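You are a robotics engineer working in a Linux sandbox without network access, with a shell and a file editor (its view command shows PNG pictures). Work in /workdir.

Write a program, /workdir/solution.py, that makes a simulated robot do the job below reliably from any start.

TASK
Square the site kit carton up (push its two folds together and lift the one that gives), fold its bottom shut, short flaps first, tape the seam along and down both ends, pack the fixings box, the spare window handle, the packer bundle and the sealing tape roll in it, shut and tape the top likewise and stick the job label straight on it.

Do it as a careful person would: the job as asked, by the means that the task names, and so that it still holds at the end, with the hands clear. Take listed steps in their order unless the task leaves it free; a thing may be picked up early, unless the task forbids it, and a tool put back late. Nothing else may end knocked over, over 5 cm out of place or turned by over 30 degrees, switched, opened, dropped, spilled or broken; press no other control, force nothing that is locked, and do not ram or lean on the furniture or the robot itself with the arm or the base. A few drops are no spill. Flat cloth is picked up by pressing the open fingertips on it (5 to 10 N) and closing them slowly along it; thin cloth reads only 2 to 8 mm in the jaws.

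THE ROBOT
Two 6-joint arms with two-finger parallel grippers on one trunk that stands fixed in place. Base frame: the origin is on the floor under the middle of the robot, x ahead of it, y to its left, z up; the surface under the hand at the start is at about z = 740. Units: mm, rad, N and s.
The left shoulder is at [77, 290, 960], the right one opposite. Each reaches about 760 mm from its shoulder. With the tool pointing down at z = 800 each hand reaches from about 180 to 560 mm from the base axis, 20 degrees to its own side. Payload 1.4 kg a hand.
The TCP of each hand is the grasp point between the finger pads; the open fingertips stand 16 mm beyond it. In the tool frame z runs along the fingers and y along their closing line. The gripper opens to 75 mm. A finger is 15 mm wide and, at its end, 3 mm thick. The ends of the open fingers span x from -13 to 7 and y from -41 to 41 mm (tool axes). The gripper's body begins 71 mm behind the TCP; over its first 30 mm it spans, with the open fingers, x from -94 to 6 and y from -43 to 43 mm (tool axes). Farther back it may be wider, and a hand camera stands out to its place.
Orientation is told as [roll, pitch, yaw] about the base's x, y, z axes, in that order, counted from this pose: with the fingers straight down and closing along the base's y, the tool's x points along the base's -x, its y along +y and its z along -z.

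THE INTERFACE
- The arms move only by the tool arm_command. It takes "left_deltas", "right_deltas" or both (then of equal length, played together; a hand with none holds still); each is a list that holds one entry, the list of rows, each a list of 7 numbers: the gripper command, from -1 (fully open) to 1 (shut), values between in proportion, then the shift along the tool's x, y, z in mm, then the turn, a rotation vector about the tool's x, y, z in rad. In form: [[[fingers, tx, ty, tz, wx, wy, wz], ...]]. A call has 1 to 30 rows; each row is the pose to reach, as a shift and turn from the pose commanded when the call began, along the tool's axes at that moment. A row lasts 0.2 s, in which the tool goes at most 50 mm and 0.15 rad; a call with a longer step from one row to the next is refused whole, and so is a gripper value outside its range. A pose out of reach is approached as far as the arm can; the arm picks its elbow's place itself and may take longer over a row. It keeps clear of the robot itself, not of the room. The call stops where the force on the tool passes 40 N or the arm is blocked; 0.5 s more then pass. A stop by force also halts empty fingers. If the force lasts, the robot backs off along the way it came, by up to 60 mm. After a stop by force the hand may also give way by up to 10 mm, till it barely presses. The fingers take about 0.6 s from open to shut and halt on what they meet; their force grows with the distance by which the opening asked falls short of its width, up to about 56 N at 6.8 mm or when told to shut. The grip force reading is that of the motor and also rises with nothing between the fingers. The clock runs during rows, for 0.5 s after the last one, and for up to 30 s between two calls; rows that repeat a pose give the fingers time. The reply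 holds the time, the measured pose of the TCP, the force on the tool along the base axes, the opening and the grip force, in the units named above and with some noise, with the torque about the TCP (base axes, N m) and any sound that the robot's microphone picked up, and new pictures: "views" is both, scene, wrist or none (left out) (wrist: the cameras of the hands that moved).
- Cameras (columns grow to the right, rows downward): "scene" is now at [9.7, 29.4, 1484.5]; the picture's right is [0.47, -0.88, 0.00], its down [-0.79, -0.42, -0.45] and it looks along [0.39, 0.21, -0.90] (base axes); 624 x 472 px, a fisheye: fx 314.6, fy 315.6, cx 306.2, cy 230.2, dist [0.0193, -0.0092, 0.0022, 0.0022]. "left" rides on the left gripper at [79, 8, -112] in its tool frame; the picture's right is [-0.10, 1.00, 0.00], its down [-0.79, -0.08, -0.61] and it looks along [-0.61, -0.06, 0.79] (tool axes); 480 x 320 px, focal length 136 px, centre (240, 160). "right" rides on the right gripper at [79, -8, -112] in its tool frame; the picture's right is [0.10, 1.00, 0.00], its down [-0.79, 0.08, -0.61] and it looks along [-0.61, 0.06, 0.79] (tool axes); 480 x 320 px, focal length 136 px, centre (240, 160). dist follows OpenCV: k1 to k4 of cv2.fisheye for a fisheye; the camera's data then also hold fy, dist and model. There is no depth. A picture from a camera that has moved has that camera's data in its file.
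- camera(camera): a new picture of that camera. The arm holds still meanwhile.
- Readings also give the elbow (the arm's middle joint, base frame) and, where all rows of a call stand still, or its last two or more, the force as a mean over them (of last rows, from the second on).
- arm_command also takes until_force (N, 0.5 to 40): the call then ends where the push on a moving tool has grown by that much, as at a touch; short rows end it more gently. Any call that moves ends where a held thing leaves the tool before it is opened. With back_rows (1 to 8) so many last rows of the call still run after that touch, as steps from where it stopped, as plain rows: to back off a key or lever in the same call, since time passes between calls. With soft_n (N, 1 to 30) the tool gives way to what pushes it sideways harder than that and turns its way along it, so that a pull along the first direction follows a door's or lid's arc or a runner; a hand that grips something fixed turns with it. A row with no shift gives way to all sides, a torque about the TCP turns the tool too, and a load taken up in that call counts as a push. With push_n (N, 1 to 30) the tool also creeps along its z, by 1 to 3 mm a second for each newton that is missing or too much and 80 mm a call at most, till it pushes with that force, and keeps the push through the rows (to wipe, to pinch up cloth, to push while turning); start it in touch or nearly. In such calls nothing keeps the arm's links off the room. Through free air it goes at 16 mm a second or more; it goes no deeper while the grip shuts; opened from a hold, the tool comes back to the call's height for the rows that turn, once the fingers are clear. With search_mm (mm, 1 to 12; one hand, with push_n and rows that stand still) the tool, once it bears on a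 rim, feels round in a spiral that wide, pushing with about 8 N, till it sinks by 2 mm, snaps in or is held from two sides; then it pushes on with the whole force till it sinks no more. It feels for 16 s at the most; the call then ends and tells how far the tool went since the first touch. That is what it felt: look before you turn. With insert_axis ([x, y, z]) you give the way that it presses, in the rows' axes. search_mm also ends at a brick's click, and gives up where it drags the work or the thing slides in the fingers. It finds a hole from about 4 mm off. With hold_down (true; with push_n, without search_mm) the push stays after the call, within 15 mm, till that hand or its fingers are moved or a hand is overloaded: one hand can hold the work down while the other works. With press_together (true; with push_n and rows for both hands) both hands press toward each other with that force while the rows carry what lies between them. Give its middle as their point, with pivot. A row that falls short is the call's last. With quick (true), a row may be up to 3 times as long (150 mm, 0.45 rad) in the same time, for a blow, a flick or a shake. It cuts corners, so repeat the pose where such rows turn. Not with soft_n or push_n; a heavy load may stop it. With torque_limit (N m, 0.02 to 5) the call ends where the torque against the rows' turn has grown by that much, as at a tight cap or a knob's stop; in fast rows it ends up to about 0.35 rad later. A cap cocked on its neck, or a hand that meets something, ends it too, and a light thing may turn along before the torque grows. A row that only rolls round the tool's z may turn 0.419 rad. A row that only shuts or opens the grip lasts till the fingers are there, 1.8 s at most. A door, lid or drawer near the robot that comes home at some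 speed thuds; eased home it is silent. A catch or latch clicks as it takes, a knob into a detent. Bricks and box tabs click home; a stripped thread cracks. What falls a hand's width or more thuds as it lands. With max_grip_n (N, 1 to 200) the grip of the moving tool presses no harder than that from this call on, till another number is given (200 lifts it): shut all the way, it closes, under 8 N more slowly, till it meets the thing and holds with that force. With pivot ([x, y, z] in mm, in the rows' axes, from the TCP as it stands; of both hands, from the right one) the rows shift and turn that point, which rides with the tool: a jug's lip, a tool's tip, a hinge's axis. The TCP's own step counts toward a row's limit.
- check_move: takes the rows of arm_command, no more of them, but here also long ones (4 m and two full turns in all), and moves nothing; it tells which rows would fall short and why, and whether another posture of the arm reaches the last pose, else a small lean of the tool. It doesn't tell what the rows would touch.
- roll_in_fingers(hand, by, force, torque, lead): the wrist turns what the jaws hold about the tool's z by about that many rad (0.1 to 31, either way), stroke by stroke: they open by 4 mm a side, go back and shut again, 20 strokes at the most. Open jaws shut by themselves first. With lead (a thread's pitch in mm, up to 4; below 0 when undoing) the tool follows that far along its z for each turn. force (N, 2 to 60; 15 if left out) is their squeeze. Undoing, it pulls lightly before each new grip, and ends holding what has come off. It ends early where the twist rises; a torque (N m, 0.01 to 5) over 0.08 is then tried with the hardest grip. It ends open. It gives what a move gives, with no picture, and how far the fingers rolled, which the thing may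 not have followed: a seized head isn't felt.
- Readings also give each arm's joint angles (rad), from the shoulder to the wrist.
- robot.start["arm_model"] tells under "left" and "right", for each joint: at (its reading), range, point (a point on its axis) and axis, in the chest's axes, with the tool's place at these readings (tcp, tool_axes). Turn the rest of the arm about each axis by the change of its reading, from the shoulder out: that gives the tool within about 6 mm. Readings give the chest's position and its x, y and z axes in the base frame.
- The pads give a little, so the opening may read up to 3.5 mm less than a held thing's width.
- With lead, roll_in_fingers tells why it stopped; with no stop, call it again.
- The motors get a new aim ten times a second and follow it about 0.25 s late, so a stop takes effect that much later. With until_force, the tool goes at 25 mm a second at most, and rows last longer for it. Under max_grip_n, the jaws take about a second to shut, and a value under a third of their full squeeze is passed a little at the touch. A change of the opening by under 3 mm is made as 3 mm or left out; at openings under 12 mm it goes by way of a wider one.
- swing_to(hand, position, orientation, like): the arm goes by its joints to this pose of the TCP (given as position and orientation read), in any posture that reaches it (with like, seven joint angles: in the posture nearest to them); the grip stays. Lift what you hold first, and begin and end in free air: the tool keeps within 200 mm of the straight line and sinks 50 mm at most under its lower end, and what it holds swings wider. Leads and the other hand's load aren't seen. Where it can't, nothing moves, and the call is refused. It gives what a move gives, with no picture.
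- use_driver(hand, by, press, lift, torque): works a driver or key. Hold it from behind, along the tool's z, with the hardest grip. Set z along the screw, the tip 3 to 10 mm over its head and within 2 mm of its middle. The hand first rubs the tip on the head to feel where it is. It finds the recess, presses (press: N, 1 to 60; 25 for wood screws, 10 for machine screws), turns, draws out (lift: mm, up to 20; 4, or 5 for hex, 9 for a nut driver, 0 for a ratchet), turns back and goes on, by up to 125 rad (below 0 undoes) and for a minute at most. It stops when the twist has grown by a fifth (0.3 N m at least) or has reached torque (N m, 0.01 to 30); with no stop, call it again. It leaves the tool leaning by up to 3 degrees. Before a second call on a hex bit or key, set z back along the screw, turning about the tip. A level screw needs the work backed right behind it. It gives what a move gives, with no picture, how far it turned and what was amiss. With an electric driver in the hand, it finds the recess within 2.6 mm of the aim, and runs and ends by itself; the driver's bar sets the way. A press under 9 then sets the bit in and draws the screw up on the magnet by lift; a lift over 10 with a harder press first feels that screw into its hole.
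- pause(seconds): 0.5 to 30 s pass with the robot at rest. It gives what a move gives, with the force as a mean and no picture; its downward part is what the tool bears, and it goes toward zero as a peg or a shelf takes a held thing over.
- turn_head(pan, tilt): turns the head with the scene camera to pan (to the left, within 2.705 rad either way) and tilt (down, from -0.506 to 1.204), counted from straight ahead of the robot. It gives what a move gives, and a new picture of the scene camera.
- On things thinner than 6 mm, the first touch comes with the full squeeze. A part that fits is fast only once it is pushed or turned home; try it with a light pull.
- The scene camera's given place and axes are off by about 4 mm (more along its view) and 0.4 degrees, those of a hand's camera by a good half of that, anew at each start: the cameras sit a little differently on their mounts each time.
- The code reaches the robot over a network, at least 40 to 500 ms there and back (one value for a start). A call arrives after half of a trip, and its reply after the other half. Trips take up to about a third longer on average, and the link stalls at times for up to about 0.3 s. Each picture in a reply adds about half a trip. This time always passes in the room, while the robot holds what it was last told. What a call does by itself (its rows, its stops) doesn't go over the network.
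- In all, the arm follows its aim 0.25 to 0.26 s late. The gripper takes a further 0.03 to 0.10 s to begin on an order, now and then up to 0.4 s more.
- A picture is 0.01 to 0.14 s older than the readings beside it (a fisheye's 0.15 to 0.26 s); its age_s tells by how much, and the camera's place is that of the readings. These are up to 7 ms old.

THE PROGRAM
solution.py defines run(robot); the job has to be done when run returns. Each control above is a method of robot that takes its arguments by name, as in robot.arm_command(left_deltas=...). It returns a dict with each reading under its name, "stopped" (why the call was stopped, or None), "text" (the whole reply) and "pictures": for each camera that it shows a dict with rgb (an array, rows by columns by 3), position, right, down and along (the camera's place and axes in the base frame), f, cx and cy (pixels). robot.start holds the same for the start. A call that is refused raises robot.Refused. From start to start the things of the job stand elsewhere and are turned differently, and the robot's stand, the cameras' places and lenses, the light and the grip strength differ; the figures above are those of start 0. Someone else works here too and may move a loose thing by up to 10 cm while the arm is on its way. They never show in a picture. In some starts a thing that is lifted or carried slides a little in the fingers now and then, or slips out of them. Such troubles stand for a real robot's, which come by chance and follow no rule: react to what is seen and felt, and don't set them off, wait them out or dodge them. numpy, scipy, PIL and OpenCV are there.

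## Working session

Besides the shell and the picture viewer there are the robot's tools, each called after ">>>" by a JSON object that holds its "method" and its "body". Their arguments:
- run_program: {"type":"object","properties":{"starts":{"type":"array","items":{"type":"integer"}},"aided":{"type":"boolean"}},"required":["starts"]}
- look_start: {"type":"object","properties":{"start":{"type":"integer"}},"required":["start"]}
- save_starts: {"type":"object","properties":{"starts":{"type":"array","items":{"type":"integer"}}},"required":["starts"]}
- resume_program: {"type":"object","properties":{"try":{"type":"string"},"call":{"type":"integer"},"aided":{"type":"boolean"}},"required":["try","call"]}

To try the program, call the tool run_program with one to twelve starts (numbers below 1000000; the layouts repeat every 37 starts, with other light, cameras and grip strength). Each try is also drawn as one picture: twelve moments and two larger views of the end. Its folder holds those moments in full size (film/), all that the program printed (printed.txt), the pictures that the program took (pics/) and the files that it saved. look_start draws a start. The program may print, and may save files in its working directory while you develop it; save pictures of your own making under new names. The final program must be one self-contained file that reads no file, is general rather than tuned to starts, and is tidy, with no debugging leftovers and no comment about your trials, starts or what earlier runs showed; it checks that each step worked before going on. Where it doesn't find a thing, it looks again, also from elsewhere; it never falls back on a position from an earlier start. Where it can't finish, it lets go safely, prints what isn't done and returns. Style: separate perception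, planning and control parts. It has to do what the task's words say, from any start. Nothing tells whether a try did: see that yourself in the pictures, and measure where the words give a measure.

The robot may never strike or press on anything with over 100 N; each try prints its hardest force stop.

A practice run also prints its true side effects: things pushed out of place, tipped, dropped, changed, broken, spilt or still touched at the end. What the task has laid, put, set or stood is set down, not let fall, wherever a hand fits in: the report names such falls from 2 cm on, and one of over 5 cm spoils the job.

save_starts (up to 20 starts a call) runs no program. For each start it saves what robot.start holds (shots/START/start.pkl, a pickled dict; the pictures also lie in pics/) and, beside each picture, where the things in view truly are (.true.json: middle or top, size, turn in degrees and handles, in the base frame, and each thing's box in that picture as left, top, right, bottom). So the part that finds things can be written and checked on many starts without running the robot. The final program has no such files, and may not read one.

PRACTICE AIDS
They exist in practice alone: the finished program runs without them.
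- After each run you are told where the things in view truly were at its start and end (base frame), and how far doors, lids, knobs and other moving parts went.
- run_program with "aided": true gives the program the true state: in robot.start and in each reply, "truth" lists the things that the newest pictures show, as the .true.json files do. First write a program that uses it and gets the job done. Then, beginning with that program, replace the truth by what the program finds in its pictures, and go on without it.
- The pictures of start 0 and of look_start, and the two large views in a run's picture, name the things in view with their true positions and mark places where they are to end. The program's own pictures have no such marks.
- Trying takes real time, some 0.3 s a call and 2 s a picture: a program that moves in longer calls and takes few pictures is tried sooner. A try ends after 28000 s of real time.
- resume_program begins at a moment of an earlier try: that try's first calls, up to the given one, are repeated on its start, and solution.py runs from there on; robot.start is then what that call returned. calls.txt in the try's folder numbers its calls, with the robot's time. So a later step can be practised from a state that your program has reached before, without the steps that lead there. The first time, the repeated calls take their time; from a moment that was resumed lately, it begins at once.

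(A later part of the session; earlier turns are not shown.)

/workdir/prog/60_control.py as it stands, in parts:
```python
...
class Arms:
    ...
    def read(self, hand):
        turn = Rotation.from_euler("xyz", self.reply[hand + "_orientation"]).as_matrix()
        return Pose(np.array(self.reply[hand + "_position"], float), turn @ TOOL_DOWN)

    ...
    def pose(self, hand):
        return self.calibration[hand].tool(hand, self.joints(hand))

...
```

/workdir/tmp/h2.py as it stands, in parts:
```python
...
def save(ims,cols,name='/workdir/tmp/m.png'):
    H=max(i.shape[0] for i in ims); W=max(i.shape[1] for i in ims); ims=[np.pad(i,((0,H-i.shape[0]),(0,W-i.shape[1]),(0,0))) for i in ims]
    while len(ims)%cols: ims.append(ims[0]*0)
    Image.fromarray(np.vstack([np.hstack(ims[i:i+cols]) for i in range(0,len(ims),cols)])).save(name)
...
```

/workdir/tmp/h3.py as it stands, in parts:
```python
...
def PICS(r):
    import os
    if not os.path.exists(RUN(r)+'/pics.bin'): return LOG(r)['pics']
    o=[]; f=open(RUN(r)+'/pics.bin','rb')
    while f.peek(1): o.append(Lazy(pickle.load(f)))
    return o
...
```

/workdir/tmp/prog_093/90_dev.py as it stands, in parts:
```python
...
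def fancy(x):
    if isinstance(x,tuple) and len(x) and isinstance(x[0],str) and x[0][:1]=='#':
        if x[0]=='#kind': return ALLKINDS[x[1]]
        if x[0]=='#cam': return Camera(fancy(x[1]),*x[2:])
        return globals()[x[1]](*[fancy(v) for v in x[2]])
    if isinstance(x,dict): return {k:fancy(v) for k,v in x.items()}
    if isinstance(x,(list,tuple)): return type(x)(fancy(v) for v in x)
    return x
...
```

```bash
cd /workdir && sed -n 338,433p prog/40_camera.py; grep -n "^def \|^[A-Z_]* = \|^class " prog/45_moves.py | cut -c1-130
```

```text
    return Calibration.of(fit.values), fit


def slots_favour(picture, flat):
    """How much darker the flat carton is where its slots should be than where they would be
    if it lay the other way round."""
    def darkest(x):
        places = np.array([[point(flat.frame, x + dx, side * y, 8) for dx in range(-12, 13, 2)]
                           for side in (-1, 1) for y in range(55, 116, 4)])
        light = sample(picture.light, picture.camera.project(places))[picture.shows(places).all(1)]
        return np.mean(np.median(light, axis=1) - light.min(axis=1)) if len(light) else 0.0

    return darkest(WIDTH - LENGTH / 2) - darkest(LENGTH / 2)


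def turned_round(lying):
    """The lying carton with its ends swapped. If it is flat, its other half lies underneath."""
    return lying.moved(Spot(*point(lying.frame, WIDTH * is_flat(lying), 0, 0)[:2], wrap(lying.spot.yaw + 180)))


def fits(fit):
    return fit.points >= 12 and fit.support >= 0.5


def has_moved(picture, thing, others):
    """Whether the picture suits some other place clearly better. Arms may hide much of the thing."""
    found, fit = refine([picture], thing, others)
    note('confirm',thing.kind.name,np.array(found.spot)-thing.spot,np.array(found.angles),fit.support,fit.points)
    if fit.support > 0.65 and fit.points > 25:
        return not near(found.spot, thing.spot, 11, 7)
    here, elsewhere = (search(picture, thing, others, radius, thing.spot.yaw + np.arange(-turn, turn + 1, 8))[1]
                       for radius, turn in ((8, 0), (110, 32)))
    note('scores',here,elsewhere)
    return elsewhere > here + 0.07


def cover(picture, thing):
    """How much more of the area within a thing's outline has its colours than has not."""
    steps, z = np.arange(-100, 100) * CELL, TABLE + 100
    grid = level_grid(thing.spot.x + steps, thing.spot.y + steps, z)
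    masks = cast(thing.solids(), picture.camera.pose.p, z, grid[0, 0, :2], grid.shape[:2])
    known, pixels = picture.shows(grid), picture.camera.project(grid)
    return sum(np.sum(mask * known * (2 * np.clip(sample(picture.colours[colour], pixels), 0, 1) - 1))
               for colour, mask in masks.items())


def lid_evidence(picture, thing):
    """For or against a shape of the carton: only a shut face on top has no dark part."""
    if thing.kind not in (ON_END, UPRIGHT, UPSIDE_DOWN):
        return 0
    walls, shut = thing.boxes()[0], min(thing.angles, default=90) > 80
    shares = level_grid(np.linspace(-0.85, 0.85, 15), np.linspace(-0.8, 0.8, 11), 1.0).reshape(-1, 3)
    red = sample(picture.rgb, picture.camera.project(walls.centre + shares * walls.half @ walls.axes.T))[:, 0]
    even = np.percentile(red, 8) > 0.82 * np.median(red)
    return int(shut) if even == shut else -1


def find(picture, guesses, others, radius, any_way=False):
    """The guess that the picture bears out best, moved by up to a radius, and its support."""
    found = [Choice(0.0, None)]
    for thing in guesses:
        yaws = thing.kind.yaws if any_way else thing.spot.yaw + np.arange(-40, 41, 8)
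        score = 1.0
        for reach in (radius, 40) if radius > 200 else (radius,) if radius else ():
            thing, score = search(picture, thing, others, reach, yaws)
        thing, fit = refine([picture], thing, others)
        if fit.support < 0.85:
            thing, fit = max([(thing, fit), *(refine([picture], guess, others) for guess in skewed(thing))],
                             key=lambda fitted: fitted[1].support)
        note('find',thing.kind.name,radius,np.array(thing.spot),np.array(thing.angles),score,fit.support,fit.points,lid_evidence(picture,thing))
        if fits(fit) and score > 0.45:
            found.append(Choice(fit.support + 0.12 * lid_evidence(picture, thing), thing))
    enough = max(choice.merit for choice in found) - 0.15
    return max((choice for choice in found if choice.merit >= enough),
               key=lambda choice: cover(picture, choice.option) if choice.option else 0)


def tape_share(picture, carton):
    """The share of the seam, and of the strip down the near end, that has the tape's deeper orange."""
    def share(places):
        rows = np.array([[point(rim(carton), x, y, z) for y in (-10, 10, -48, 48)] for x, z in places])
        rgb = sample(picture.rgb / picture.tint, picture.camera.project(rows))
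        paleness = rgb[..., 2] / (rgb[..., 0] + 1e-3)
        return np.mean(paleness[:, :2].max(1) < 0.92 * paleness[:, 2:].mean(1))

    return share((x, CARD) for x in range(-100, 101, 10)), share((-TO_END, z) for z in range(-26, -13, 3))


def find_label(picture, frame):
    """Where a label lies that should lie in a level frame, and how well it fits there."""
    height = frame.p[2] - TABLE
    kind = rigid("label", EITHER_END, cuboid("white", (-LABEL_LENGTH / 2, LABEL_LENGTH / 2),
                                             (-LABEL_WIDTH / 2, LABEL_WIDTH / 2), (height, height + 0.5)))
    return refine([picture], Thing(kind, spot_of(frame)), [], 15.0, 12.0)


5:NO_FORCE = np.zeros(3)
8:class Aim(namedtuple("Aim", "pose force at", defaults=[NO_FORCE, None])):
19:def touching(frame, place, along, closing, force=NO_FORCE, contact=FINGERTIP):
25:def both(aim, values):
32:FLAT_FOLDS = {"left": -LENGTH / 2 * X, "right": (LENGTH / 2 + WIDTH) * X}
35:def at_fold(hand, frame, place, push=0.0, down=0.0):
40:def before_fold(hand, lying):
46:def opening_up(hand, frame, start, angle, harder=0.0):
70:TIPPED = (0, 0.25, 0.75, 1), (90, 60, 22, 0)  # degrees still to go, at some shares of the way
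73:def tipped_by_the_flap(hold, share):
87:def by_the_flap(hold, share, back=0.0, weight=0.0):
101:SWEEP = 60.0  # how far the tools pitch along with a carton that swings
104:def clamping(hand, pivot, half, pitch, squeeze=0.0, bear=0.0):
109:def pivot_on_its_way(hold, share):
117:def swinging(hand, hold, share, squeeze=0.0):
124:def carton_on_its_way(carton, hold, share):
134:def beside(hand, hold, at_end=False):
139:def pivot_in(thing, place, turn=0.0):
143:BALANCE = 12.0  # from the walls' middle towards the open flaps, once the bottom is shut
146:def tipping_on_end(carton, spot):
152:def tipping_upright(carton, spot):
158:def carrying(carton, spot, by_ends=False, lift=10.0):
168:OVERBEND = {UPSIDE_DOWN: 150.0, UPRIGHT: 142.0}  # the short flaps spring back by two fifths of this
171:def on_short_flap(hand, carton, angle, push=0.0, gap=0.0):
195:def creasing(crease, carton, angle, back=0.0, down=0.0):
203:def on_long_flap(hand, carton, angle, push=0.0, gap=0.0):
210:def astride_seam(carton, up=0.0, down=0.0):
215:def beside_seam(carton, up=0.0, down=0.0):
222:TAPING_GRASP = Pose(np.array([-55.0, -16.5, 26.0]), tool_axes(leaning(15, 0), -Y))
225:def with_roller(carton, place, slope, force=NO_FORCE):
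233:def seam_slope(x):
242:GRIPS = {FIXINGS: Grip(50.0, (0, -18, 18, -36, 36), 0.0, 16.0, 7.0, 16.0, 20.0, 1.5),
247:HOVER = 60.0
248:HEADROOM = 55.0  # over the open carton, for a carried thing that has swung down in the jaws
251:def lean_of(pose):
256:def is_slid(kind, grasp):
261:def jaws_for(kind, grasp):
265:def above(pose, height):
275:def lofted(hand, pose):
282:def grasps(kind, loose=False):
303:FLOOR = 2 * CARD + 0.5
305:BERTHS = {FIXINGS: Berth((0,), -32, 0, 3), HANDLE: Berth((-25, -16), 22, 0, 5),
309:def berths(carton, kind):
322:def pressing_on(press, spot, up=0.0, down=0.0):
328:def press_places(thing, spot):
347:LABEL_PEEL = ((0, 0, 10), (0, 16, 10), (7, 46, 10), (7, 96, 10))  # along, up, tilt
348:LABEL_LAY = ((9, 80, 5), (9, 45, 5), (6, 30, 12), (2, 16, 20), (0, 8, 26))
351:def label_frame(feeder):
356:LABEL_PLACES = [Pose(np.array([0, y, CARD]), about_z(yaw)) for y in (33, -33) for yaw in (0, 180)]
359:def pinching(pinch, frame, x, up, tilt, back=0.0):
366:def on_label(hand, carton, label, x, up=0.0, down=0.0):
```

```bash
cd /workdir && cat tmp/h3.py; cat > tmp/fg.py <<'E'
exec(open('/workdir/tmp/h3.py').read())
ims=[]
for r in ('082_start357','084_start411','092_start526','093_start576'):
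    P=[e for e in PICS(r) if e['cam']=='scene'][-6:]
    for e in P[-3:]:
        print(r,e['n'],fancy(e['camera']).pose.R[:,2].round(2))
    e=[e for e in P if fancy(e['camera']).pose.R[1,2]<-0.2][-1]; ims.append(e['rgb'])
save(ims,2)
E
python3 tmp/fg.py; for r in 082_start357 084_start411 092_start526 093_start576; do grep -h "tape gun" runs/$r/printed.txt | tail -2; done
```

```text
exec(open('/workdir/tmp/h2.py').read())
_s=open('/workdir/prog/90_dev.py').read(); exec(_s[:_s.index('class Spy')])
def note(*a): pass
say=print
def RUN(r): return sorted(glob.glob('/workdir/runs/%s*'%r))[-1]
class Lazy(dict):
    def __missing__(s,k): return cv2.imdecode(s['png'],1) if k=='rgb' else None
def PICS(r):
    import os
    if not os.path.exists(RUN(r)+'/pics.bin'): return LOG(r)['pics']
    o=[]; f=open(RUN(r)+'/pics.bin','rb')
    while f.peek(1): o.append(Lazy(pickle.load(f)))
    return o
def P3(e):
    p=Picture(e['rgb'],fancy(e['camera']),e['balls'],e['tint'],fancy(e['bench'])); return p
def TT(e): return {t['name'].replace('site kit carton ',''):t for t in e['truth'] or []}
def CK(r,k): return fancy(pickle.load(open(RUN(r)+'/ck_%d.pkl'%k,'rb')))
082_start357 366 [ 0.5 -0.1 -0.9]
082_start357 368 [ 0.5  0.1 -0.9]
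082_start357 370 [ 0.4 -0.3 -0.9]
084_start411 784 [ 0.5 -0.1 -0.9]
084_start411 786 [ 0.5  0.1 -0.9]
084_start411 788 [ 0.4 -0.3 -0.9]
092_start526 1124 [ 0.5 -0.1 -0.9]
092_start526 1126 [ 0.5  0.1 -0.9]
092_start526 1128 [ 0.4 -0.3 -0.9]
093_start576 383 [ 0.5 -0.1 -0.9]
093_start576 385 [ 0.5  0.1 -0.9]
093_start576 387 [ 0.4 -0.3 -0.9]
#370 TROUBLE the tape gun is not seen
#370 FAILED in 6 tape the bottom Trouble('the tape gun is not seen')
#788 TROUBLE the tape gun is not seen
#788 FAILED in 14 tape the top Trouble('the tape gun is not seen')
#1128 TROUBLE the tape gun is not seen
#1128 FAILED in 18 put the tape gun back Trouble('the tape gun is not seen')
#387 TROUBLE the tape gun is not seen
#387 FAILED in 6 tape the bottom Trouble('the tape gun is not seen')
```

View /workdir/tmp/m.png

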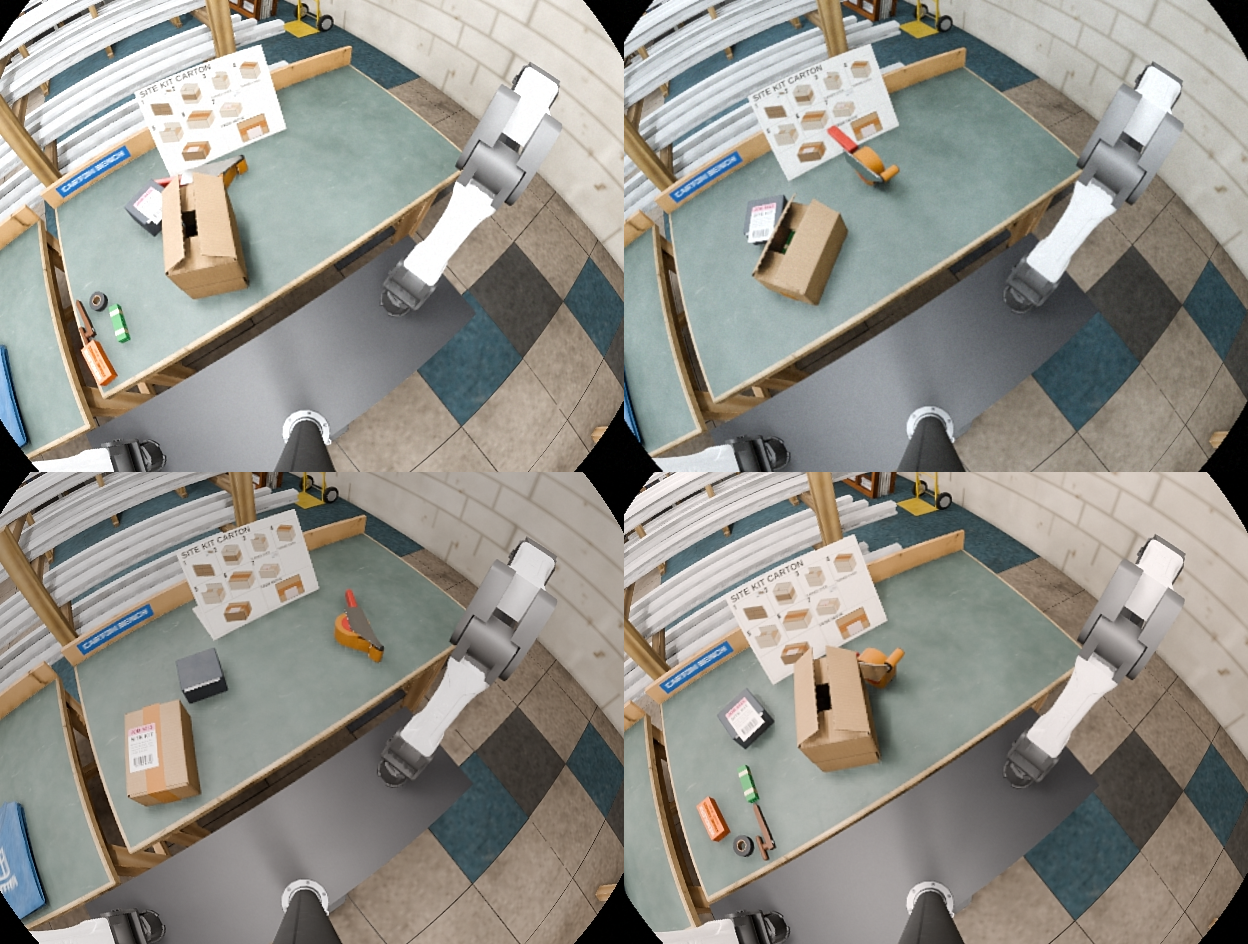

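```bash
cd /workdir && sed -n 220,302p prog/45_moves.py; python3 tmp/slips.py 080 | grep -i gun | tail -60
```

```text
ROLLER, ROLLER_RADIUS = np.array([141.5, -50.5, 29.0]), 12.0
TAPING_GRASP = Pose(np.array([-55.0, -16.5, 26.0]), tool_axes(leaning(15, 0), -Y))


def with_roller(carton, place, slope, force=NO_FORCE):
    """The roller's middle at a place in the rim's frame, the handle at a slope above the seam."""
    nose = np.array([cos(slope), 0, -sin(slope)])
    gun = np.array([nose, cross(-Y, nose), -Y]).T
    tool = compose(Pose(np.array(place, float) - gun @ ROLLER, gun), TAPING_GRASP)
    return Aim(compose(rim(carton), tool), rim(carton).R @ force, point(rim(carton), *place))


def seam_slope(x):
    return float(np.interp(x, (-55, 78), (43, 84)))


# Picking things up. For each: its width, where it may be gripped along it, the middle of its
# section there, how far the fingertips stay above its base, how far the jaws may lean, the hardest
# grip that it takes, and its weight.

Grip = namedtuple("Grip", "width xs y z above lean force weight")
GRIPS = {FIXINGS: Grip(50.0, (0, -18, 18, -36, 36), 0.0, 16.0, 7.0, 16.0, 20.0, 1.5),
         HANDLE: Grip(13.0, (18, 36, 52), -7.0, 9.0, 3.0, 24.0, 45.0, 1.5),
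         BUNDLE: Grip(29.0, (0, -18, 18, -34, 34), 0.0, 12.0, 7.0, 18.0, 25.0, 0.6),
         ROLL: Grip(54.0, (0,), 0.0, 10.0, 6.0, 0.0, 18.0, 0.4),
         GUN: Grip(23.0, (-62,), -16.5, 29.0, 10.0, 45.0, 200.0, 5.3)}
HOVER = 60.0
HEADROOM = 55.0  # over the open carton, for a carried thing that has swung down in the jaws


def lean_of(pose):
    """The sine of the angle between the jaws' closing line and the level."""
    return abs(pose.R[2, 1])


def is_slid(kind, grasp):
    """The gun would swing in a leaning grip, so then it stays on the bench."""
    return kind is GUN and lean_of(grasp) > 0.1


def jaws_for(kind, grasp):
    return min(GRIPS[kind].width + 22 + 30 * lean_of(grasp), WIDE_OPEN)


def above(pose, height):
    """Over a pose. Low down, leaning jaws back off so that what lies between them stays clear.
    High up, a tool that points straight down is pitched out to spare the wrist."""
    if height <= HOVER:
        way = UP - pose.R[2, 1] * pose.R[:, 1]
        return Pose(pose.p + height * way / way[2], pose.R)
    pitch = np.interp(height, (HOVER, 150), (0, 16)) if abs(pose.R[2, 0]) < 0.1 else 0
    return Pose(pose.p + height * UP, pose.R @ about_y(-pitch))


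def lofted(hand, pose):
    """Higher by the headroom, and pitched farther out."""
    across = heading(bearing(pose.p - shoulder(hand)) + 90)
    return Pose(pose.p + HEADROOM * UP, rotation(-0.25 * across) @ pose.R)


@functools.cache
def grasps(kind, loose=False):
    """Poses of the tool in a thing's frame, the most upright and central first. Loose ones
    reach farther, but the thing may shift as the jaws close."""
    grip, found = GRIPS[kind], []
    tilts = (0, -15, 15, -30, 30, -45, 45, -60, 60) if loose else (0, -9, 9, -18, 18, -28, 28, -40, 40)
    leans = np.linspace(-grip.lean, grip.lean, 2 * math.ceil(grip.lean / 12) + 1) if loose else (0,)
    for tilt, lean in sorted(itertools.product(tilts, leans), key=lambda pair: abs(pair[0]) + 3 * abs(pair[1])):
        for x, turn in itertools.product(grip.xs, (0, 180)):
            R = about_x(lean) @ about_y(tilt) @ about_z(turn) @ TOOL_DOWN
            tips = np.array([(edge, side * (grip.width / 2 + 5), 16) for edge in (-13, 7) for side in (-1, 1)])
            z = grip.above - (tips @ R[2]).min()
            found.append(Pose(np.array([x, grip.y - (z - grip.z) * sin(lean) / cos(lean), z]), R))
    other_parts = Thing(kind, Spot(0, 0, 0)).boxes()[1:] if kind is GUN else []
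    return [grasp for grasp in found
            if gap_to_boxes(carried_by(raised(grasp, TABLE), hand_balls(45.0)), other_parts) > -7]


# What lies in the carton has to stay below or between the swings of the short flaps. For each
# thing: places along the carton, the place across it, the height above its floor, and the step
# across that takes it away from what it is likeliest to catch on.

082_start305 F 52 gun 4 other 7
082_start306 F 57 gun 4 other 8
082_start308 F 59 gun 4 other 9
082_start311 F 51 gun 15 other 8
082_start327 F 0 gun 0 other 3
082_start349 F 56 gun 2 other 8
082_start351 F 51 gun 3 other 10 #69 l ['travel', 'put'] z808 op15.5  #327 r ['lift', 'pick'] z824 op21.8  #641 l ['lift', 'pick'] z808 op52.4 
082_start352 F 60 gun 2 other 8 #428 r ['travel', 'put'] z959 op21.7 thud #550 l ['lift', 'pick'] z816 op28.3 
082_start353 F 55 gun 4 other 7
082_start354 F 58 gun 5 other 4 #763 r ['settle', 'go'] z1119 op21.9 thud
082_start357 F 58 gun 2 other 3 #343 r ['settle', 'go'] z1094 op21.8 thud
083_start378 F 0 gun 0 other 5
083_start382 F 59 gun 6 other 10 #416 r ['travel', 'find_carton'] z1145 op21.8 thud
083_start385 F 51 gun 4 other 8
083_start395 F 52 gun 4 other 9 #64 l ['lift', 'pick'] z777 op16.3 
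083_start397 F 54 gun 4 other 9 #93 l ['travel', 'put'] z802 op28.3 
083_start398 F 0 gun 0 other 5
083_start400 F 57 gun 5 other 9
083_start401 F 0 gun 0 other 3
083_start402 F 52 gun 4 other 9 #112 l ['lift', 'pick'] z810 op51.8 
083_start403 F 55 gun 4 other 9
083_start405 F 56 gun 4 other 9
083_start406 F 58 gun 4 other 7
084_start411 F 58 gun 5 other 6 #397 r ['travel', 'put'] z909 op21.8  #768 r ['settle', 'go'] z1059 op21.8 thud
084_start412 F 59 gun 2 other 11 #540 l ['travel', 'pack'] z903 op49.3 
084_start415 F 59 gun 8 other 9 #723 l ['lift', 'pick'] z806 op15.4 
084_start419 F 59 gun 4 other 9
084_start426 F 60 gun 4 other 8
084_start428 F 58 gun 5 other 9 #284 r ['lift', 'pick'] z828 op21.8 
084_start431 F 58 gun 4 other 7
084_start435 F 60 gun 2 other 8
084_start436 F 52 gun 2 other 8
084_start438 F 52 gun 4 other 8
084_start439 F 52 gun 4 other 8
084_start442 F 56 gun 4 other 9
087_start445 F 56 gun 5 other 4
087_start449 F 59 gun 4 other 10
087_start452 F 59 gun 2 other 8
087_start453 F 52 gun 2 other 4
087_start456 F 59 gun 4 other 10
087_start458 F 52 gun 4 other 7
087_start463 F 60 gun 6 other 8 #44 l ['travel', 'put'] z818 op49.4  #310 r ['travel', 'put'] z836 op21.8  #475 r ['travel', 'put'] z987 op21.8 thud
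087_start464 F 55 gun 4 other 7 #425 r ['settle', 'lower'] z819 op21.8  #517 l ['grip', 'take'] z779 op35.2 
087_start470 F 51 gun 4 other 8
087_start471 F 54 gun 5 other 9 #748 r ['lift', 'pick'] z835 op21.8 
087_start473 F 52 gun 2 other 8
087_start480 F 58 gun 4 other 7
088_start445 F 56 gun 4 other 8
088_start452 F 59 gun 4 other 8
088_start481 F 56 gun 4 other 7
088_start483 F 57 gun 4 other 9
088_start484 F 56 gun 4 other 7
088_start487 F 55 gun 5 other 7
088_start488 F 0 gun 0 other 0
088_start490 F 52 gun 4 other 8
088_start491 F 57 gun 4 other 8
088_start492 F 55 gun 2 other 6
088_start494 F 57 gun 4 other 7
088_start503 F 52 gun 4 other 9
089_start484 F 56 gun 5 other 0
```

```bash
cd /workdir && cat > tmp/fg.py <<'E'
exec(open('/workdir/tmp/h3.py').read())
ims=[]
for r,c in (('082_start357',(215,175)),('084_start411',(238,160)),('092_start526',(358,155)),('093_start576',(250,195))):
    P=[e for e in PICS(r) if e['cam']=='scene'][-6:]
    e=[e for e in P if fancy(e['camera']).pose.R[1,2]<-0.2][-1]
    ims.append(cv2.resize(e['rgb'][c[1]-50:c[1]+50,c[0]-60:c[0]+60],None,fx=4,fy=4,interpolation=cv2.INTER_CUBIC))
P=[e for e in PICS('093_start576') if e['cam']=='right']
for e in P[-2:]: ims.append(cv2.resize(e['rgb'][40:290,90:390],(480,400),interpolation=cv2.INTER_CUBIC))
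save(ims,3)
E
python3 tmp/fg.py; grep -h "grip tape gun" runs/09[23]*/notes.txt runs/08[78]*/notes.txt | awk '{print $5}' | sort -n | uniq -c | tr '\n' ';'; grep -n "    def \|^def \|^class " prog/50_plan.py
```

```text
      5 21.60;     15 21.70;    123 21.80;     23 21.90;     14 22.00;      1 22.30;      1 36.10;5:def boxes_of(things):
9:def bench_top(leeway=0.0):
13:def clearance(hand, q, on_tool, boxes):
18:def leeways(hand, q, on_tool, boxes, other_arm, load):
29:def route(hand, start, goal, room, margin):
33:    def free(a, b):
42:    def drawn_back(q, up, back):
46:    def tightened(way):
82:def viewpoints(hand):
97:def merit(paths, boxes=(), on_tool=SHUT_HAND, room=25.0):
109:def choose(options, merits, enough=1.0):
125:def first_good(choices, enough):
129:def arms_apart(left, right):
134:def joined(*parts):
138:def carried(thing, grasp):
143:def balance_point(kind, grasp):
148:def droop_under_gun(pose):
152:def squared(lying):
158:def squaring_paths(flat):
159:    def aim(hand, angle):
164:def hold_path(hand, hold):
169:def fit_hold(hold, boxes):
171:    def merits(hand):
185:def fit_flap_hold(carton, spot, boxes, drawn=False):
186:    def merits(hold):
195:def short_flap_paths(carton):
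199:def long_flap_paths(carton):
204:def taping_paths(carton):
211:def slope_at_side(carton):
213:    def merits(slope):
220:def label_paths(pinch, feeder):
226:def laying_paths(pinch, carton):
242:def grip_paths(hand, frame, grasp, height):
247:def packing_merits(carton):
254:def crowds(neighbour, thing):
263:def alike(thing):
269:class Planner:
272:    def __init__(self, bench, things, shunned=()):
276:    def boxes(self, *but):
279:    def obstacles(self, *but):
284:    def around(self, *but):
287:    def grid(self, xs, ys, yaws, first):
291:    def standing_room(self, thing, room=30.0, inside=95.0):
302:    def free_to_slide(self, thing, spot):
307:    def transfer(self, thing, targets, options, walls=None, hands=tuple(SIDE)):
309:        def placing(target):
332:    def free_places(self, thing, spots, room=14.0):
337:    def parking(self, thing, spots, suits=lambda parked: True, count=60, room=14.0):
342:    def facing_left_arm(self, xs, ys, turn=0.0):
345:    def store(self, thing):
348:        def order(spot):
356:    def storing(self, thing, ahead=()):
366:    def in_the_way(self, thing, margin=0.0):
370:    def askew(self, thing):
375:    def clearing(self):
377:        def away(thing):
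380:        def ways():
394:    def into_carton(self, thing):
398:    def packing(self, kind):
409:    def to_hand(self, gun):
412:    def gun_nearer(self):
419:    def gun_to_hand(self):
422:        def suits(gun):
433:    def gun_home(self, home):
441:    def spot_for(self, thing, merits, spots):
444:        def arriving(spot):
450:        def robust(spot):
455:        def shunned(spot):
470:    def carton_spots(self, yaws, first):
474:    def squaring_spot(self, lying):
476:        def reach(there):
483:        def merits(there):
489:        def in_one_drag(there):
494:        def by_way_of(stop):
509:    def drag(self, thing, spot):
511:        def path(press):
514:        def pressing(places):
529:    def passage(self, carton, hold):
536:    def shift(self, carton, hold_for, landings, merits=lambda landed: ()):
538:        def all_merits(landed):
549:    def stand_up(self, lying):
551:        def landing(wanted, merits):
552:            def all_merits(landed):
563:    def by_flap(self, carton, landed):
564:        def way(drawn):
570:    def carry(self, carton, spot):
572:        def straight(start):
592:    def short_flap_merits(self, carton):
596:    def crease(self, carton, side):
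597:        def merits(crease):
604:    def folding_spot(self, carton):
605:        def merits(there):
614:    def taping_spot(self, carton):
617:        def merits(carton):
627:    def packing_spot(self, carton):
628:        def merits(carton):
634:    def spot_aside(self, carton):
635:        def merits(there):
641:    def tipping_spot(self, carton, tipping):
642:        def merits(there):
648:    def tip_on_end(self, carton):
649:        def onward(on_end):
658:    def tip_upright(self, carton):
663:    def labelling(self, carton):
667:        def merits(pinch):
675:    def labelling_spot(self, carton):
676:        def merits(carton):
```

View /workdir/tmp/m.png

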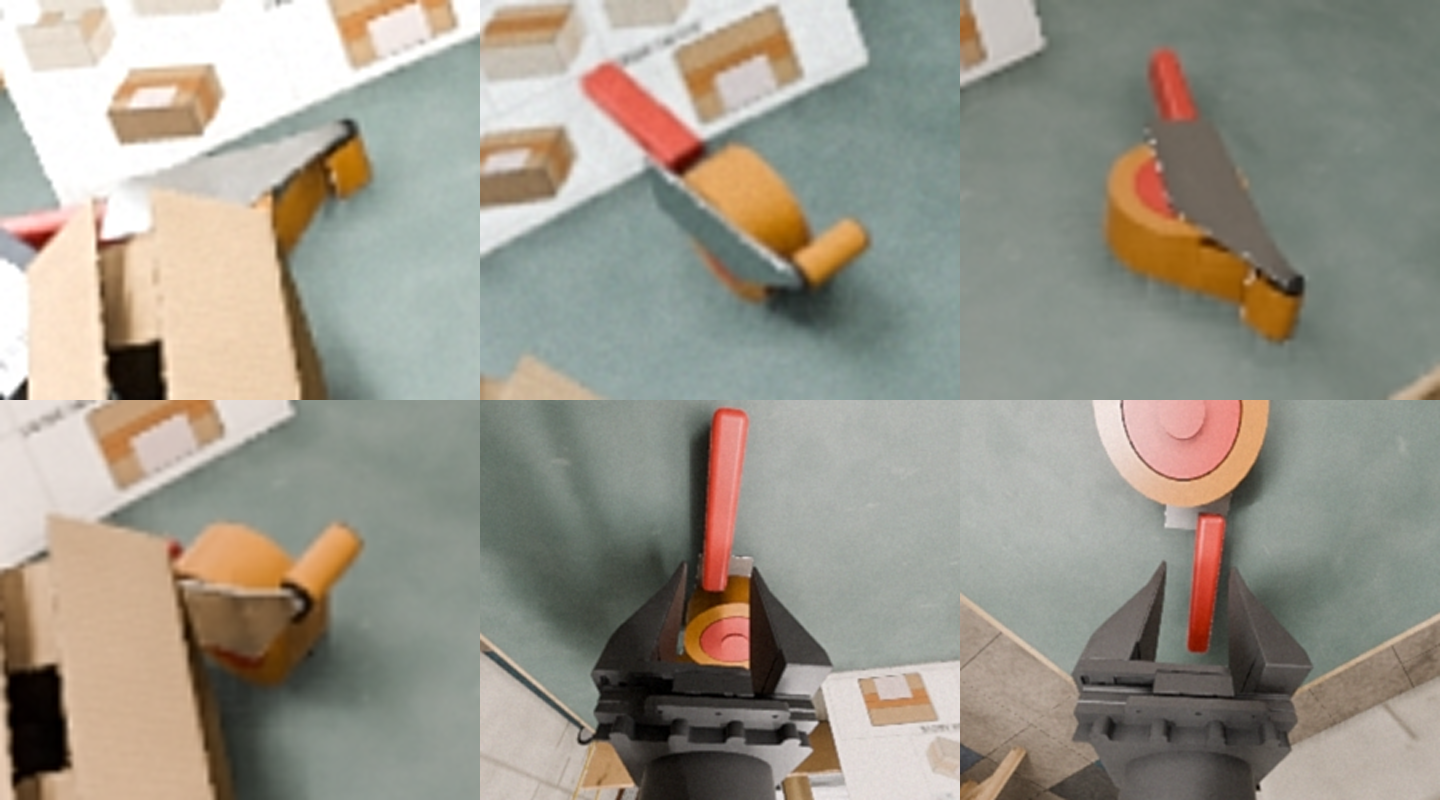

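```bash
cd /workdir && sed -n '1,28p;92,151p;238,472p' prog/50_plan.py
```

```text
# --------------------------------------------------------------------------------------
# Planning: free ways, places and grasps
# --------------------------------------------------------------------------------------

def boxes_of(things):
    return [box for thing in things for box in thing.boxes()]


def bench_top(leeway=0.0):
    return [block(BASE, (190, -1200, TABLE - 200), (1200, 1200, TABLE - leeway))]


def clearance(hand, q, on_tool, boxes):
    balls = arm_balls(hand, q, on_tool)
    return min(gap_to_boxes(balls, boxes), gap_to_body(hand, balls))


def leeways(hand, q, on_tool, boxes, other_arm, load):
    """All that an arm on its way has to keep above zero. A load is kept low, and out of postures
    in which it would weigh the hand down too far."""
    balls = arm_balls(hand, q, on_tool)
    gaps = [gap_to_boxes(balls, boxes), gap_to_body(hand, balls), gap_between_balls(balls, other_arm),
            wrist_reach(hand, q) - 60]
    if load.weight:
        gaps += [80 - droop(hand, q, load.weight, load.centre), TABLE + 470 - forward(hand, q).p[2]]
    return np.array(gaps)




SHUT_HAND = hand_balls(0.0)


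def merit(paths, boxes=(), on_tool=SHUT_HAND, room=25.0):
    """1 or more if the hands can follow their paths with ease, 0 or less if they can't."""
    postures, least = [], math.inf
    for hand, path in paths.items():
        for aim in path:
            postures.append((hand, inverse(hand, aim.pose)))
            least = min(least, ease(postures[-1][1]))
            if least <= 0:
                return least
    return min(least, *(clearance(hand, q, on_tool, boxes) / room for hand, q in postures))


def choose(options, merits, enough=1.0):
    """The first option whose merits are all enough, else the one whose worst merit is best."""
    best = Choice(0.0, None)
    for option in options:
        worst = math.inf
        for value in merits(option):
            worst = min(worst, value)
            if worst <= best.merit:
                break
        if worst > best.merit:
            best = Choice(worst, option)
        if best.merit >= enough:
            break
    return best


def first_good(choices, enough):
    return choose(choices, lambda choice: [choice.merit], enough).option or Choice(0.0, None)


def arms_apart(left, right):
    return min(gap_between_balls(*(arm_balls(hand, inverse(hand, aim.pose), SHUT_HAND)
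                                   for hand, aim in zip(SIDE, aims))) for aims in zip(left, right))


def joined(*parts):
    return {hand: [aim for paths in parts for aim in paths.get(hand, ())] for hand in SIDE}


def carried(thing, grasp):
    """The balls of a thing as they ride on a tool that holds it."""
    return carried_by(seen_from(grasp, BASE), thing.moved(Spot(0, 0, 0)).balls() - (0, 0, TABLE, 0))


def balance_point(kind, grasp):
    """Where a thing's weight acts, in the axes of a tool that holds it."""
    return seen_from(grasp, Pose(np.array([15.0 * (kind is GUN), 0, 15]), np.eye(3))).p


def droop_under_gun(pose):
    return droop("right", inverse("right", pose), GRIPS[GUN].weight, balance_point(GUN, TAPING_GRASP))


SQUARING_SLIDE = 42.0  # how far the left fold gives way while the right one is lifted
OVER_FLAPS = TABLE + TO_SHUT_FACE + TO_FLAP_EDGES + 20


def grip_paths(hand, frame, grasp, height):
    pose = compose(frame, grasp)
    return {hand: [Aim(above(pose, height * share)) for share in (0, 1, 1 / 3, 2 / 3)]}


def packing_merits(carton):
    for kind in CONTENTS:
        hand, walls = hand_balls(GRIPS[kind].width + 6), open_walls(carton)
        yield choose(itertools.product(grasps(kind), berths(carton, kind)), lambda way: [
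            merit(grip_paths("left", way[1], way[0], OVER_FLAPS - way[1].p[2]), walls, hand, 7)]).merit


def crowds(neighbour, thing):
    """Whether it will lie where the fingers have to go when the thing is picked up."""
    if thing.kind not in GRIPS or thing.kind is ROLL and neighbour.kind in CONTENTS:
        return False
    grip = GRIPS[thing.kind]
    middle, half = np.array([grip.xs[0], grip.y, 0.0]), np.array([30, grip.width / 2 + 24, 1])
    return any(gap_on_bench(block(thing.frame, middle - half, middle + half), box) <= 0 for box in neighbour.boxes())


def alike(thing):
    """The thing, turned in each way that it looks the same."""
    step = {ROUND: 20, EITHER_END: 180}.get(thing.kind.yaws, 360)
    return [thing.moved(thing.spot._replace(yaw=thing.spot.yaw + turn)) for turn in range(0, 360, step)]


class Planner:
    """Chooses places, holds and grasps among the things as they were last seen."""

    def __init__(self, bench, things, shunned=()):
        self.bench, self.things, self.shunned = bench, things, shunned
        self.front, self.left = bench.spot.x - BENCH_DEPTH / 2, bench.spot.y + BENCH_WIDTH / 2

    def boxes(self, *but):
        return boxes_of(thing for name, thing in self.things.items() if name not in but)

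    def obstacles(self, *but):
        """What the arms must keep clear of. The label comes off at a touch, so it counts as larger."""
        label = self.things[FEEDER.name].boxes()[-1]
        return self.boxes(*but) + [label._replace(half=label.half + 8)]

    def around(self, *but):
        return self.obstacles(*but) + bench_top(8)

    def grid(self, xs, ys, yaws, first):
        spots = [Spot(*spot) for spot in itertools.product(xs, ys, yaws)]
        return sorted(spots, key=lambda spot: apart(spot, first) + 2 * abs(spot.yaw - first.yaw))

    def standing_room(self, thing, room=30.0, inside=95.0):
        """Merit of a place: well within the bench's edge and clear of the other things."""
        own = thing.boxes()
        gaps = [gap_on_bench(a, b) for a in own for b in self.boxes(thing.kind.name)
                if apart(a.centre, b.centre) < math.hypot(*a.half[:2]) + math.hypot(*b.half[:2]) + 2 * room]
        if thing.kind in CONTENTS:
            footing = 1 - overhang(self.bench, np.vstack([corners(box) for box in own])).max() / 10
        else:
            footing = ramp(-overhang(self.bench, np.mean([box.centre for box in own], axis=0)), 40, inside)
        return min(footing, min(gaps, default=2 * room) / room)

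    def free_to_slide(self, thing, spot):
        way = [thing.moved(between(thing.spot, spot, share)) for share in np.linspace(0, 1, 5)]
        start, *later = (self.standing_room(step, 10) for step in way)
        return min(later) >= min(start, 0.5) - 0.1

    def transfer(self, thing, targets, options, walls=None, hands=tuple(SIDE)):
        """How to take a thing, with one of some grasps, to one of some frames."""
        def placing(target):
            yield merit(grip_paths(hand, target, grasp, OVER_FLAPS - target.p[2] if walls else 45), there, narrow, 7)
            if is_slid(thing.kind, grasp):
                way = [pose_of(between(thing.spot, spot_of(target), share)) for share in np.linspace(0, 1, 9)]
                yield merit({hand: [Aim(compose(frame, grasp)) for frame in way]}, around, narrow, 7)
                yield math.inf if self.free_to_slide(thing, spot_of(target)) else 0.0

        around = self.around(thing.kind.name)
        there = walls + self.around(thing.kind.name, "carton") if walls else around
        best, narrow = Choice(0.0, None), hand_balls(GRIPS[thing.kind].width + 6)
        for grasp, hand in itertools.product(options, hands):
            wide = hand_balls(jaws_for(thing.kind, grasp) - 2)
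            pick = choose(alike(thing), lambda turned: [
                merit(grip_paths(hand, turned.frame, grasp, HOVER), around, wide, 8)])
            if pick.merit > best.merit:
                place = choose(targets, placing)
                if min(pick.merit, place.merit) > best.merit:
                    best = Choice(min(pick.merit, place.merit),
                                  Transfer(hand, pick.option, grasp, place.option))
            if best.merit >= 0.85:
                break
        return best

    def free_places(self, thing, spots, room=14.0):
        others = [other for other in self.things.values() if other.kind is not thing.kind]
        return (parked for parked in map(thing.moved, spots) if self.standing_room(parked, room) >= 1
                and not any(crowds(parked, other) or crowds(other, parked) for other in others))

    def parking(self, thing, spots, suits=lambda parked: True, count=60, room=14.0):
        """A transfer to one of the first few spots that are free and that suit."""
        places = itertools.islice(filter(suits, self.free_places(thing, spots, room)), count)
        return self.transfer(thing, [parked.frame for parked in places], grasps(thing.kind, True))

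    def facing_left_arm(self, xs, ys, turn=0.0):
        return [Spot(x, y, bearing((x, y, 0) - shoulder("left")) / 2 + turn) for y in ys for x in xs]

    def store(self, thing):
        """Spots to the left of where the carton is worked on, from the bench's corner outwards.
        The roll, which might roll off, is rather kept away from the edges."""
        def order(spot):
            near_edge = max(overhang(self.bench, pose_of(spot).p) + 75, 0)
            return 0.6 * spot.x - spot.y + 4 * near_edge * (thing.kind is ROLL)

        spots = self.facing_left_arm(range(int(self.front) + 30, 590, 14),
                                     range(min(int(self.left) - 16, 400), 150, -7))
        return sorted((spot for spot in spots if not self.in_the_way(thing.moved(spot), 6)), key=order)

    def storing(self, thing, ahead=()):
        """A transfer into the store that leaves the best places free for some other things."""
        plan = Planner(self.bench, dict(self.things))
        for other in ahead:
            for parked in itertools.islice(plan.free_places(other, self.store(other)), 1):
                plan.things["place of the " + other.kind.name] = parked
        spots = self.store(thing)
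        return first_good((planner.parking(thing, spots, count=120, room=room)
                           for planner in ((plan, self) if ahead else (self,)) for room in (14, 6)), 0.3)

    def in_the_way(self, thing, margin=0.0):
        nearest = min(solid.points[:, 1].min() for solid in thing.solids())
        return nearest < np.clip(self.left - 190, 130, 215) + margin

    def askew(self, thing):
        """How far the handle is turned from the only way round that it can be packed."""
        wanted, = self.facing_left_arm(thing.spot[:1], thing.spot[1:2])
        return wrap(thing.spot.yaw - wanted.yaw) if thing.kind is HANDLE else 0.0

    def clearing(self):
        """The next transfer or drag that makes room for the work, or None if there is none."""
        def away(thing):
            return apart(thing.spot, shoulder("left"))

        def ways():
            yield from (self.storing(thing, strays[:n]) for n, thing in enumerate(strays))
            for thing in (thing for thing in strays if away(thing) > 500 or abs(self.askew(thing)) > 85):
                spots = self.facing_left_arm(range(int(self.front) + 30, 480, 20), range(140, -41, -20),
                                             np.clip(self.askew(thing), -70, 70))
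                yield self.parking(thing, spots, count=150)
                for aside in (40, 20, 0, -20, 60, -40) if away(thing) > 450 else ():
                    yield self.drag(thing, Spot(thing.spot.x - 110, thing.spot.y + aside, thing.spot.yaw))

        items = [self.things[kind.name] for kind in CONTENTS if kind.name in self.things]
        strays = [thing for thing in items
                  if self.in_the_way(thing) or away(thing) > 570 or abs(self.askew(thing)) > 65]
        return first_good(ways(), 0.5).option

    def into_carton(self, thing):
        carton = self.things["carton"]
        return self.transfer(thing, berths(carton, thing.kind), grasps(thing.kind), open_walls(carton), ("left",))

    def packing(self, kind):
        """The transfer of a thing into the carton, or else to where it can be taken better, or None."""
        thing = self.things[kind.name]
        best = self.into_carton(thing)
        if best.merit < 0.35:
            spots = self.facing_left_arm(range(int(self.front) + 30, 500, 30),
                                         range(min(int(self.left) - 25, 400), -120, -20))
            nearer = self.parking(thing, spots, lambda parked: self.into_carton(parked).merit > best.merit + 0.2, 4)
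            best = nearer if nearer.option else best
        return best.option

    def to_hand(self, gun):
        return merit(grip_paths("right", gun.frame, TAPING_GRASP, HOVER), self.around(GUN.name), hand_balls(47), 10)

    def gun_nearer(self):
        gun = self.things[GUN.name]
        way = bearing((400 - gun.spot.x, -450 - gun.spot.y, 0))
        spots = [Spot(*(gun.frame.p + far * heading(way + turn))[:2], gun.spot.yaw)
                 for far in (130, 80) for turn in (0, 20, -20, 40, -40, 60, 80)]
        return first_good((self.drag(gun, spot) for spot in spots), 0.5)

    def gun_to_hand(self):
        """A transfer that lays the gun so that it can be taken for taping, even if it lands a
        little off, or else a drag that brings it nearer."""
        def suits(gun):
            return all(self.to_hand(gun.moved(Spot(*np.add(gun.spot, off)))) >= 1
                       for off in ((0, 0, 0), (16, -20, 0), (8, -8, 6), (8, -8, -6)))

        spots = [Spot(x, y, bearing((x, y, 0) - shoulder("right")) + turn)
                 for x in range(int(self.front) + 50, 520, 25) for y in range(-700, -359, 25)
                 for turn in (75, 90, 105)]
        spots.sort(key=lambda spot: apart(spot, self.things[GUN.name].spot) + spot.y)
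        best = self.parking(self.things[GUN.name], spots, suits, 25)
        return best if best.option else self.gun_nearer()

    def gun_home(self, home):
        """A transfer to the gun's own place, or as little short of it as the arm's reach demands."""
        gun, out = self.things[GUN.name], bearing(pose_of(home).p - shoulder("right"))
        turn = np.clip(wrap(out - home.yaw), -1, 1)
        spots = [Spot(*(pose_of(home).p - short * heading(out))[:2], home.yaw + 0.6 * short * turn)
                 for short in (0, 10, 20)]
        return self.transfer(gun, [pose_of(spot) for spot in spots], grasps(GUN, True), hands=("right",))

    def spot_for(self, thing, merits, spots):
        """Where the thing is now if that will do, else the first of the spots that suits well,
        even if the thing lands a little off it."""
        def arriving(spot):
            there = thing.moved(spot)
            yield from merits(there)
            if thing.kind is UPRIGHT:
                yield 1.3 * fit_hold(carrying(there, spot), self.around("carton")).merit

        def robust(spot):
            yield from arriving(spot)
            for off in ((7, 7, 3), (7, -7, -3), (-7, 0, 0)):
                yield from (value / 0.6 for value in arriving(Spot(*np.add(spot, off))))

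        def shunned(spot):
            return any(near(spot, other, 25, 8) for other in self.shunned)

        here = choose([thing], merits).merit
        here = min(here, 0.3) if shunned(thing.spot) else here
        if here >= 0.6:
            return thing.spot
        spots = list(itertools.filterfalse(shunned, spots))
        best = choose(spots, robust)
        if best.merit < 0.3:
            best = choose(spots, arriving)
        if here > 0 and (best.merit < 1.6 * here or near(best.option, thing.spot, 14, 5)):
            return thing.spot
        return best.option_or("no place suits the " + thing.kind.name)

    def carton_spots(self, yaws, first):
        xs = range(max(345, int(self.front) + 60), 520, 15)[:8]
        return self.grid(xs, range(-160, 161, 20), yaws, first)
```

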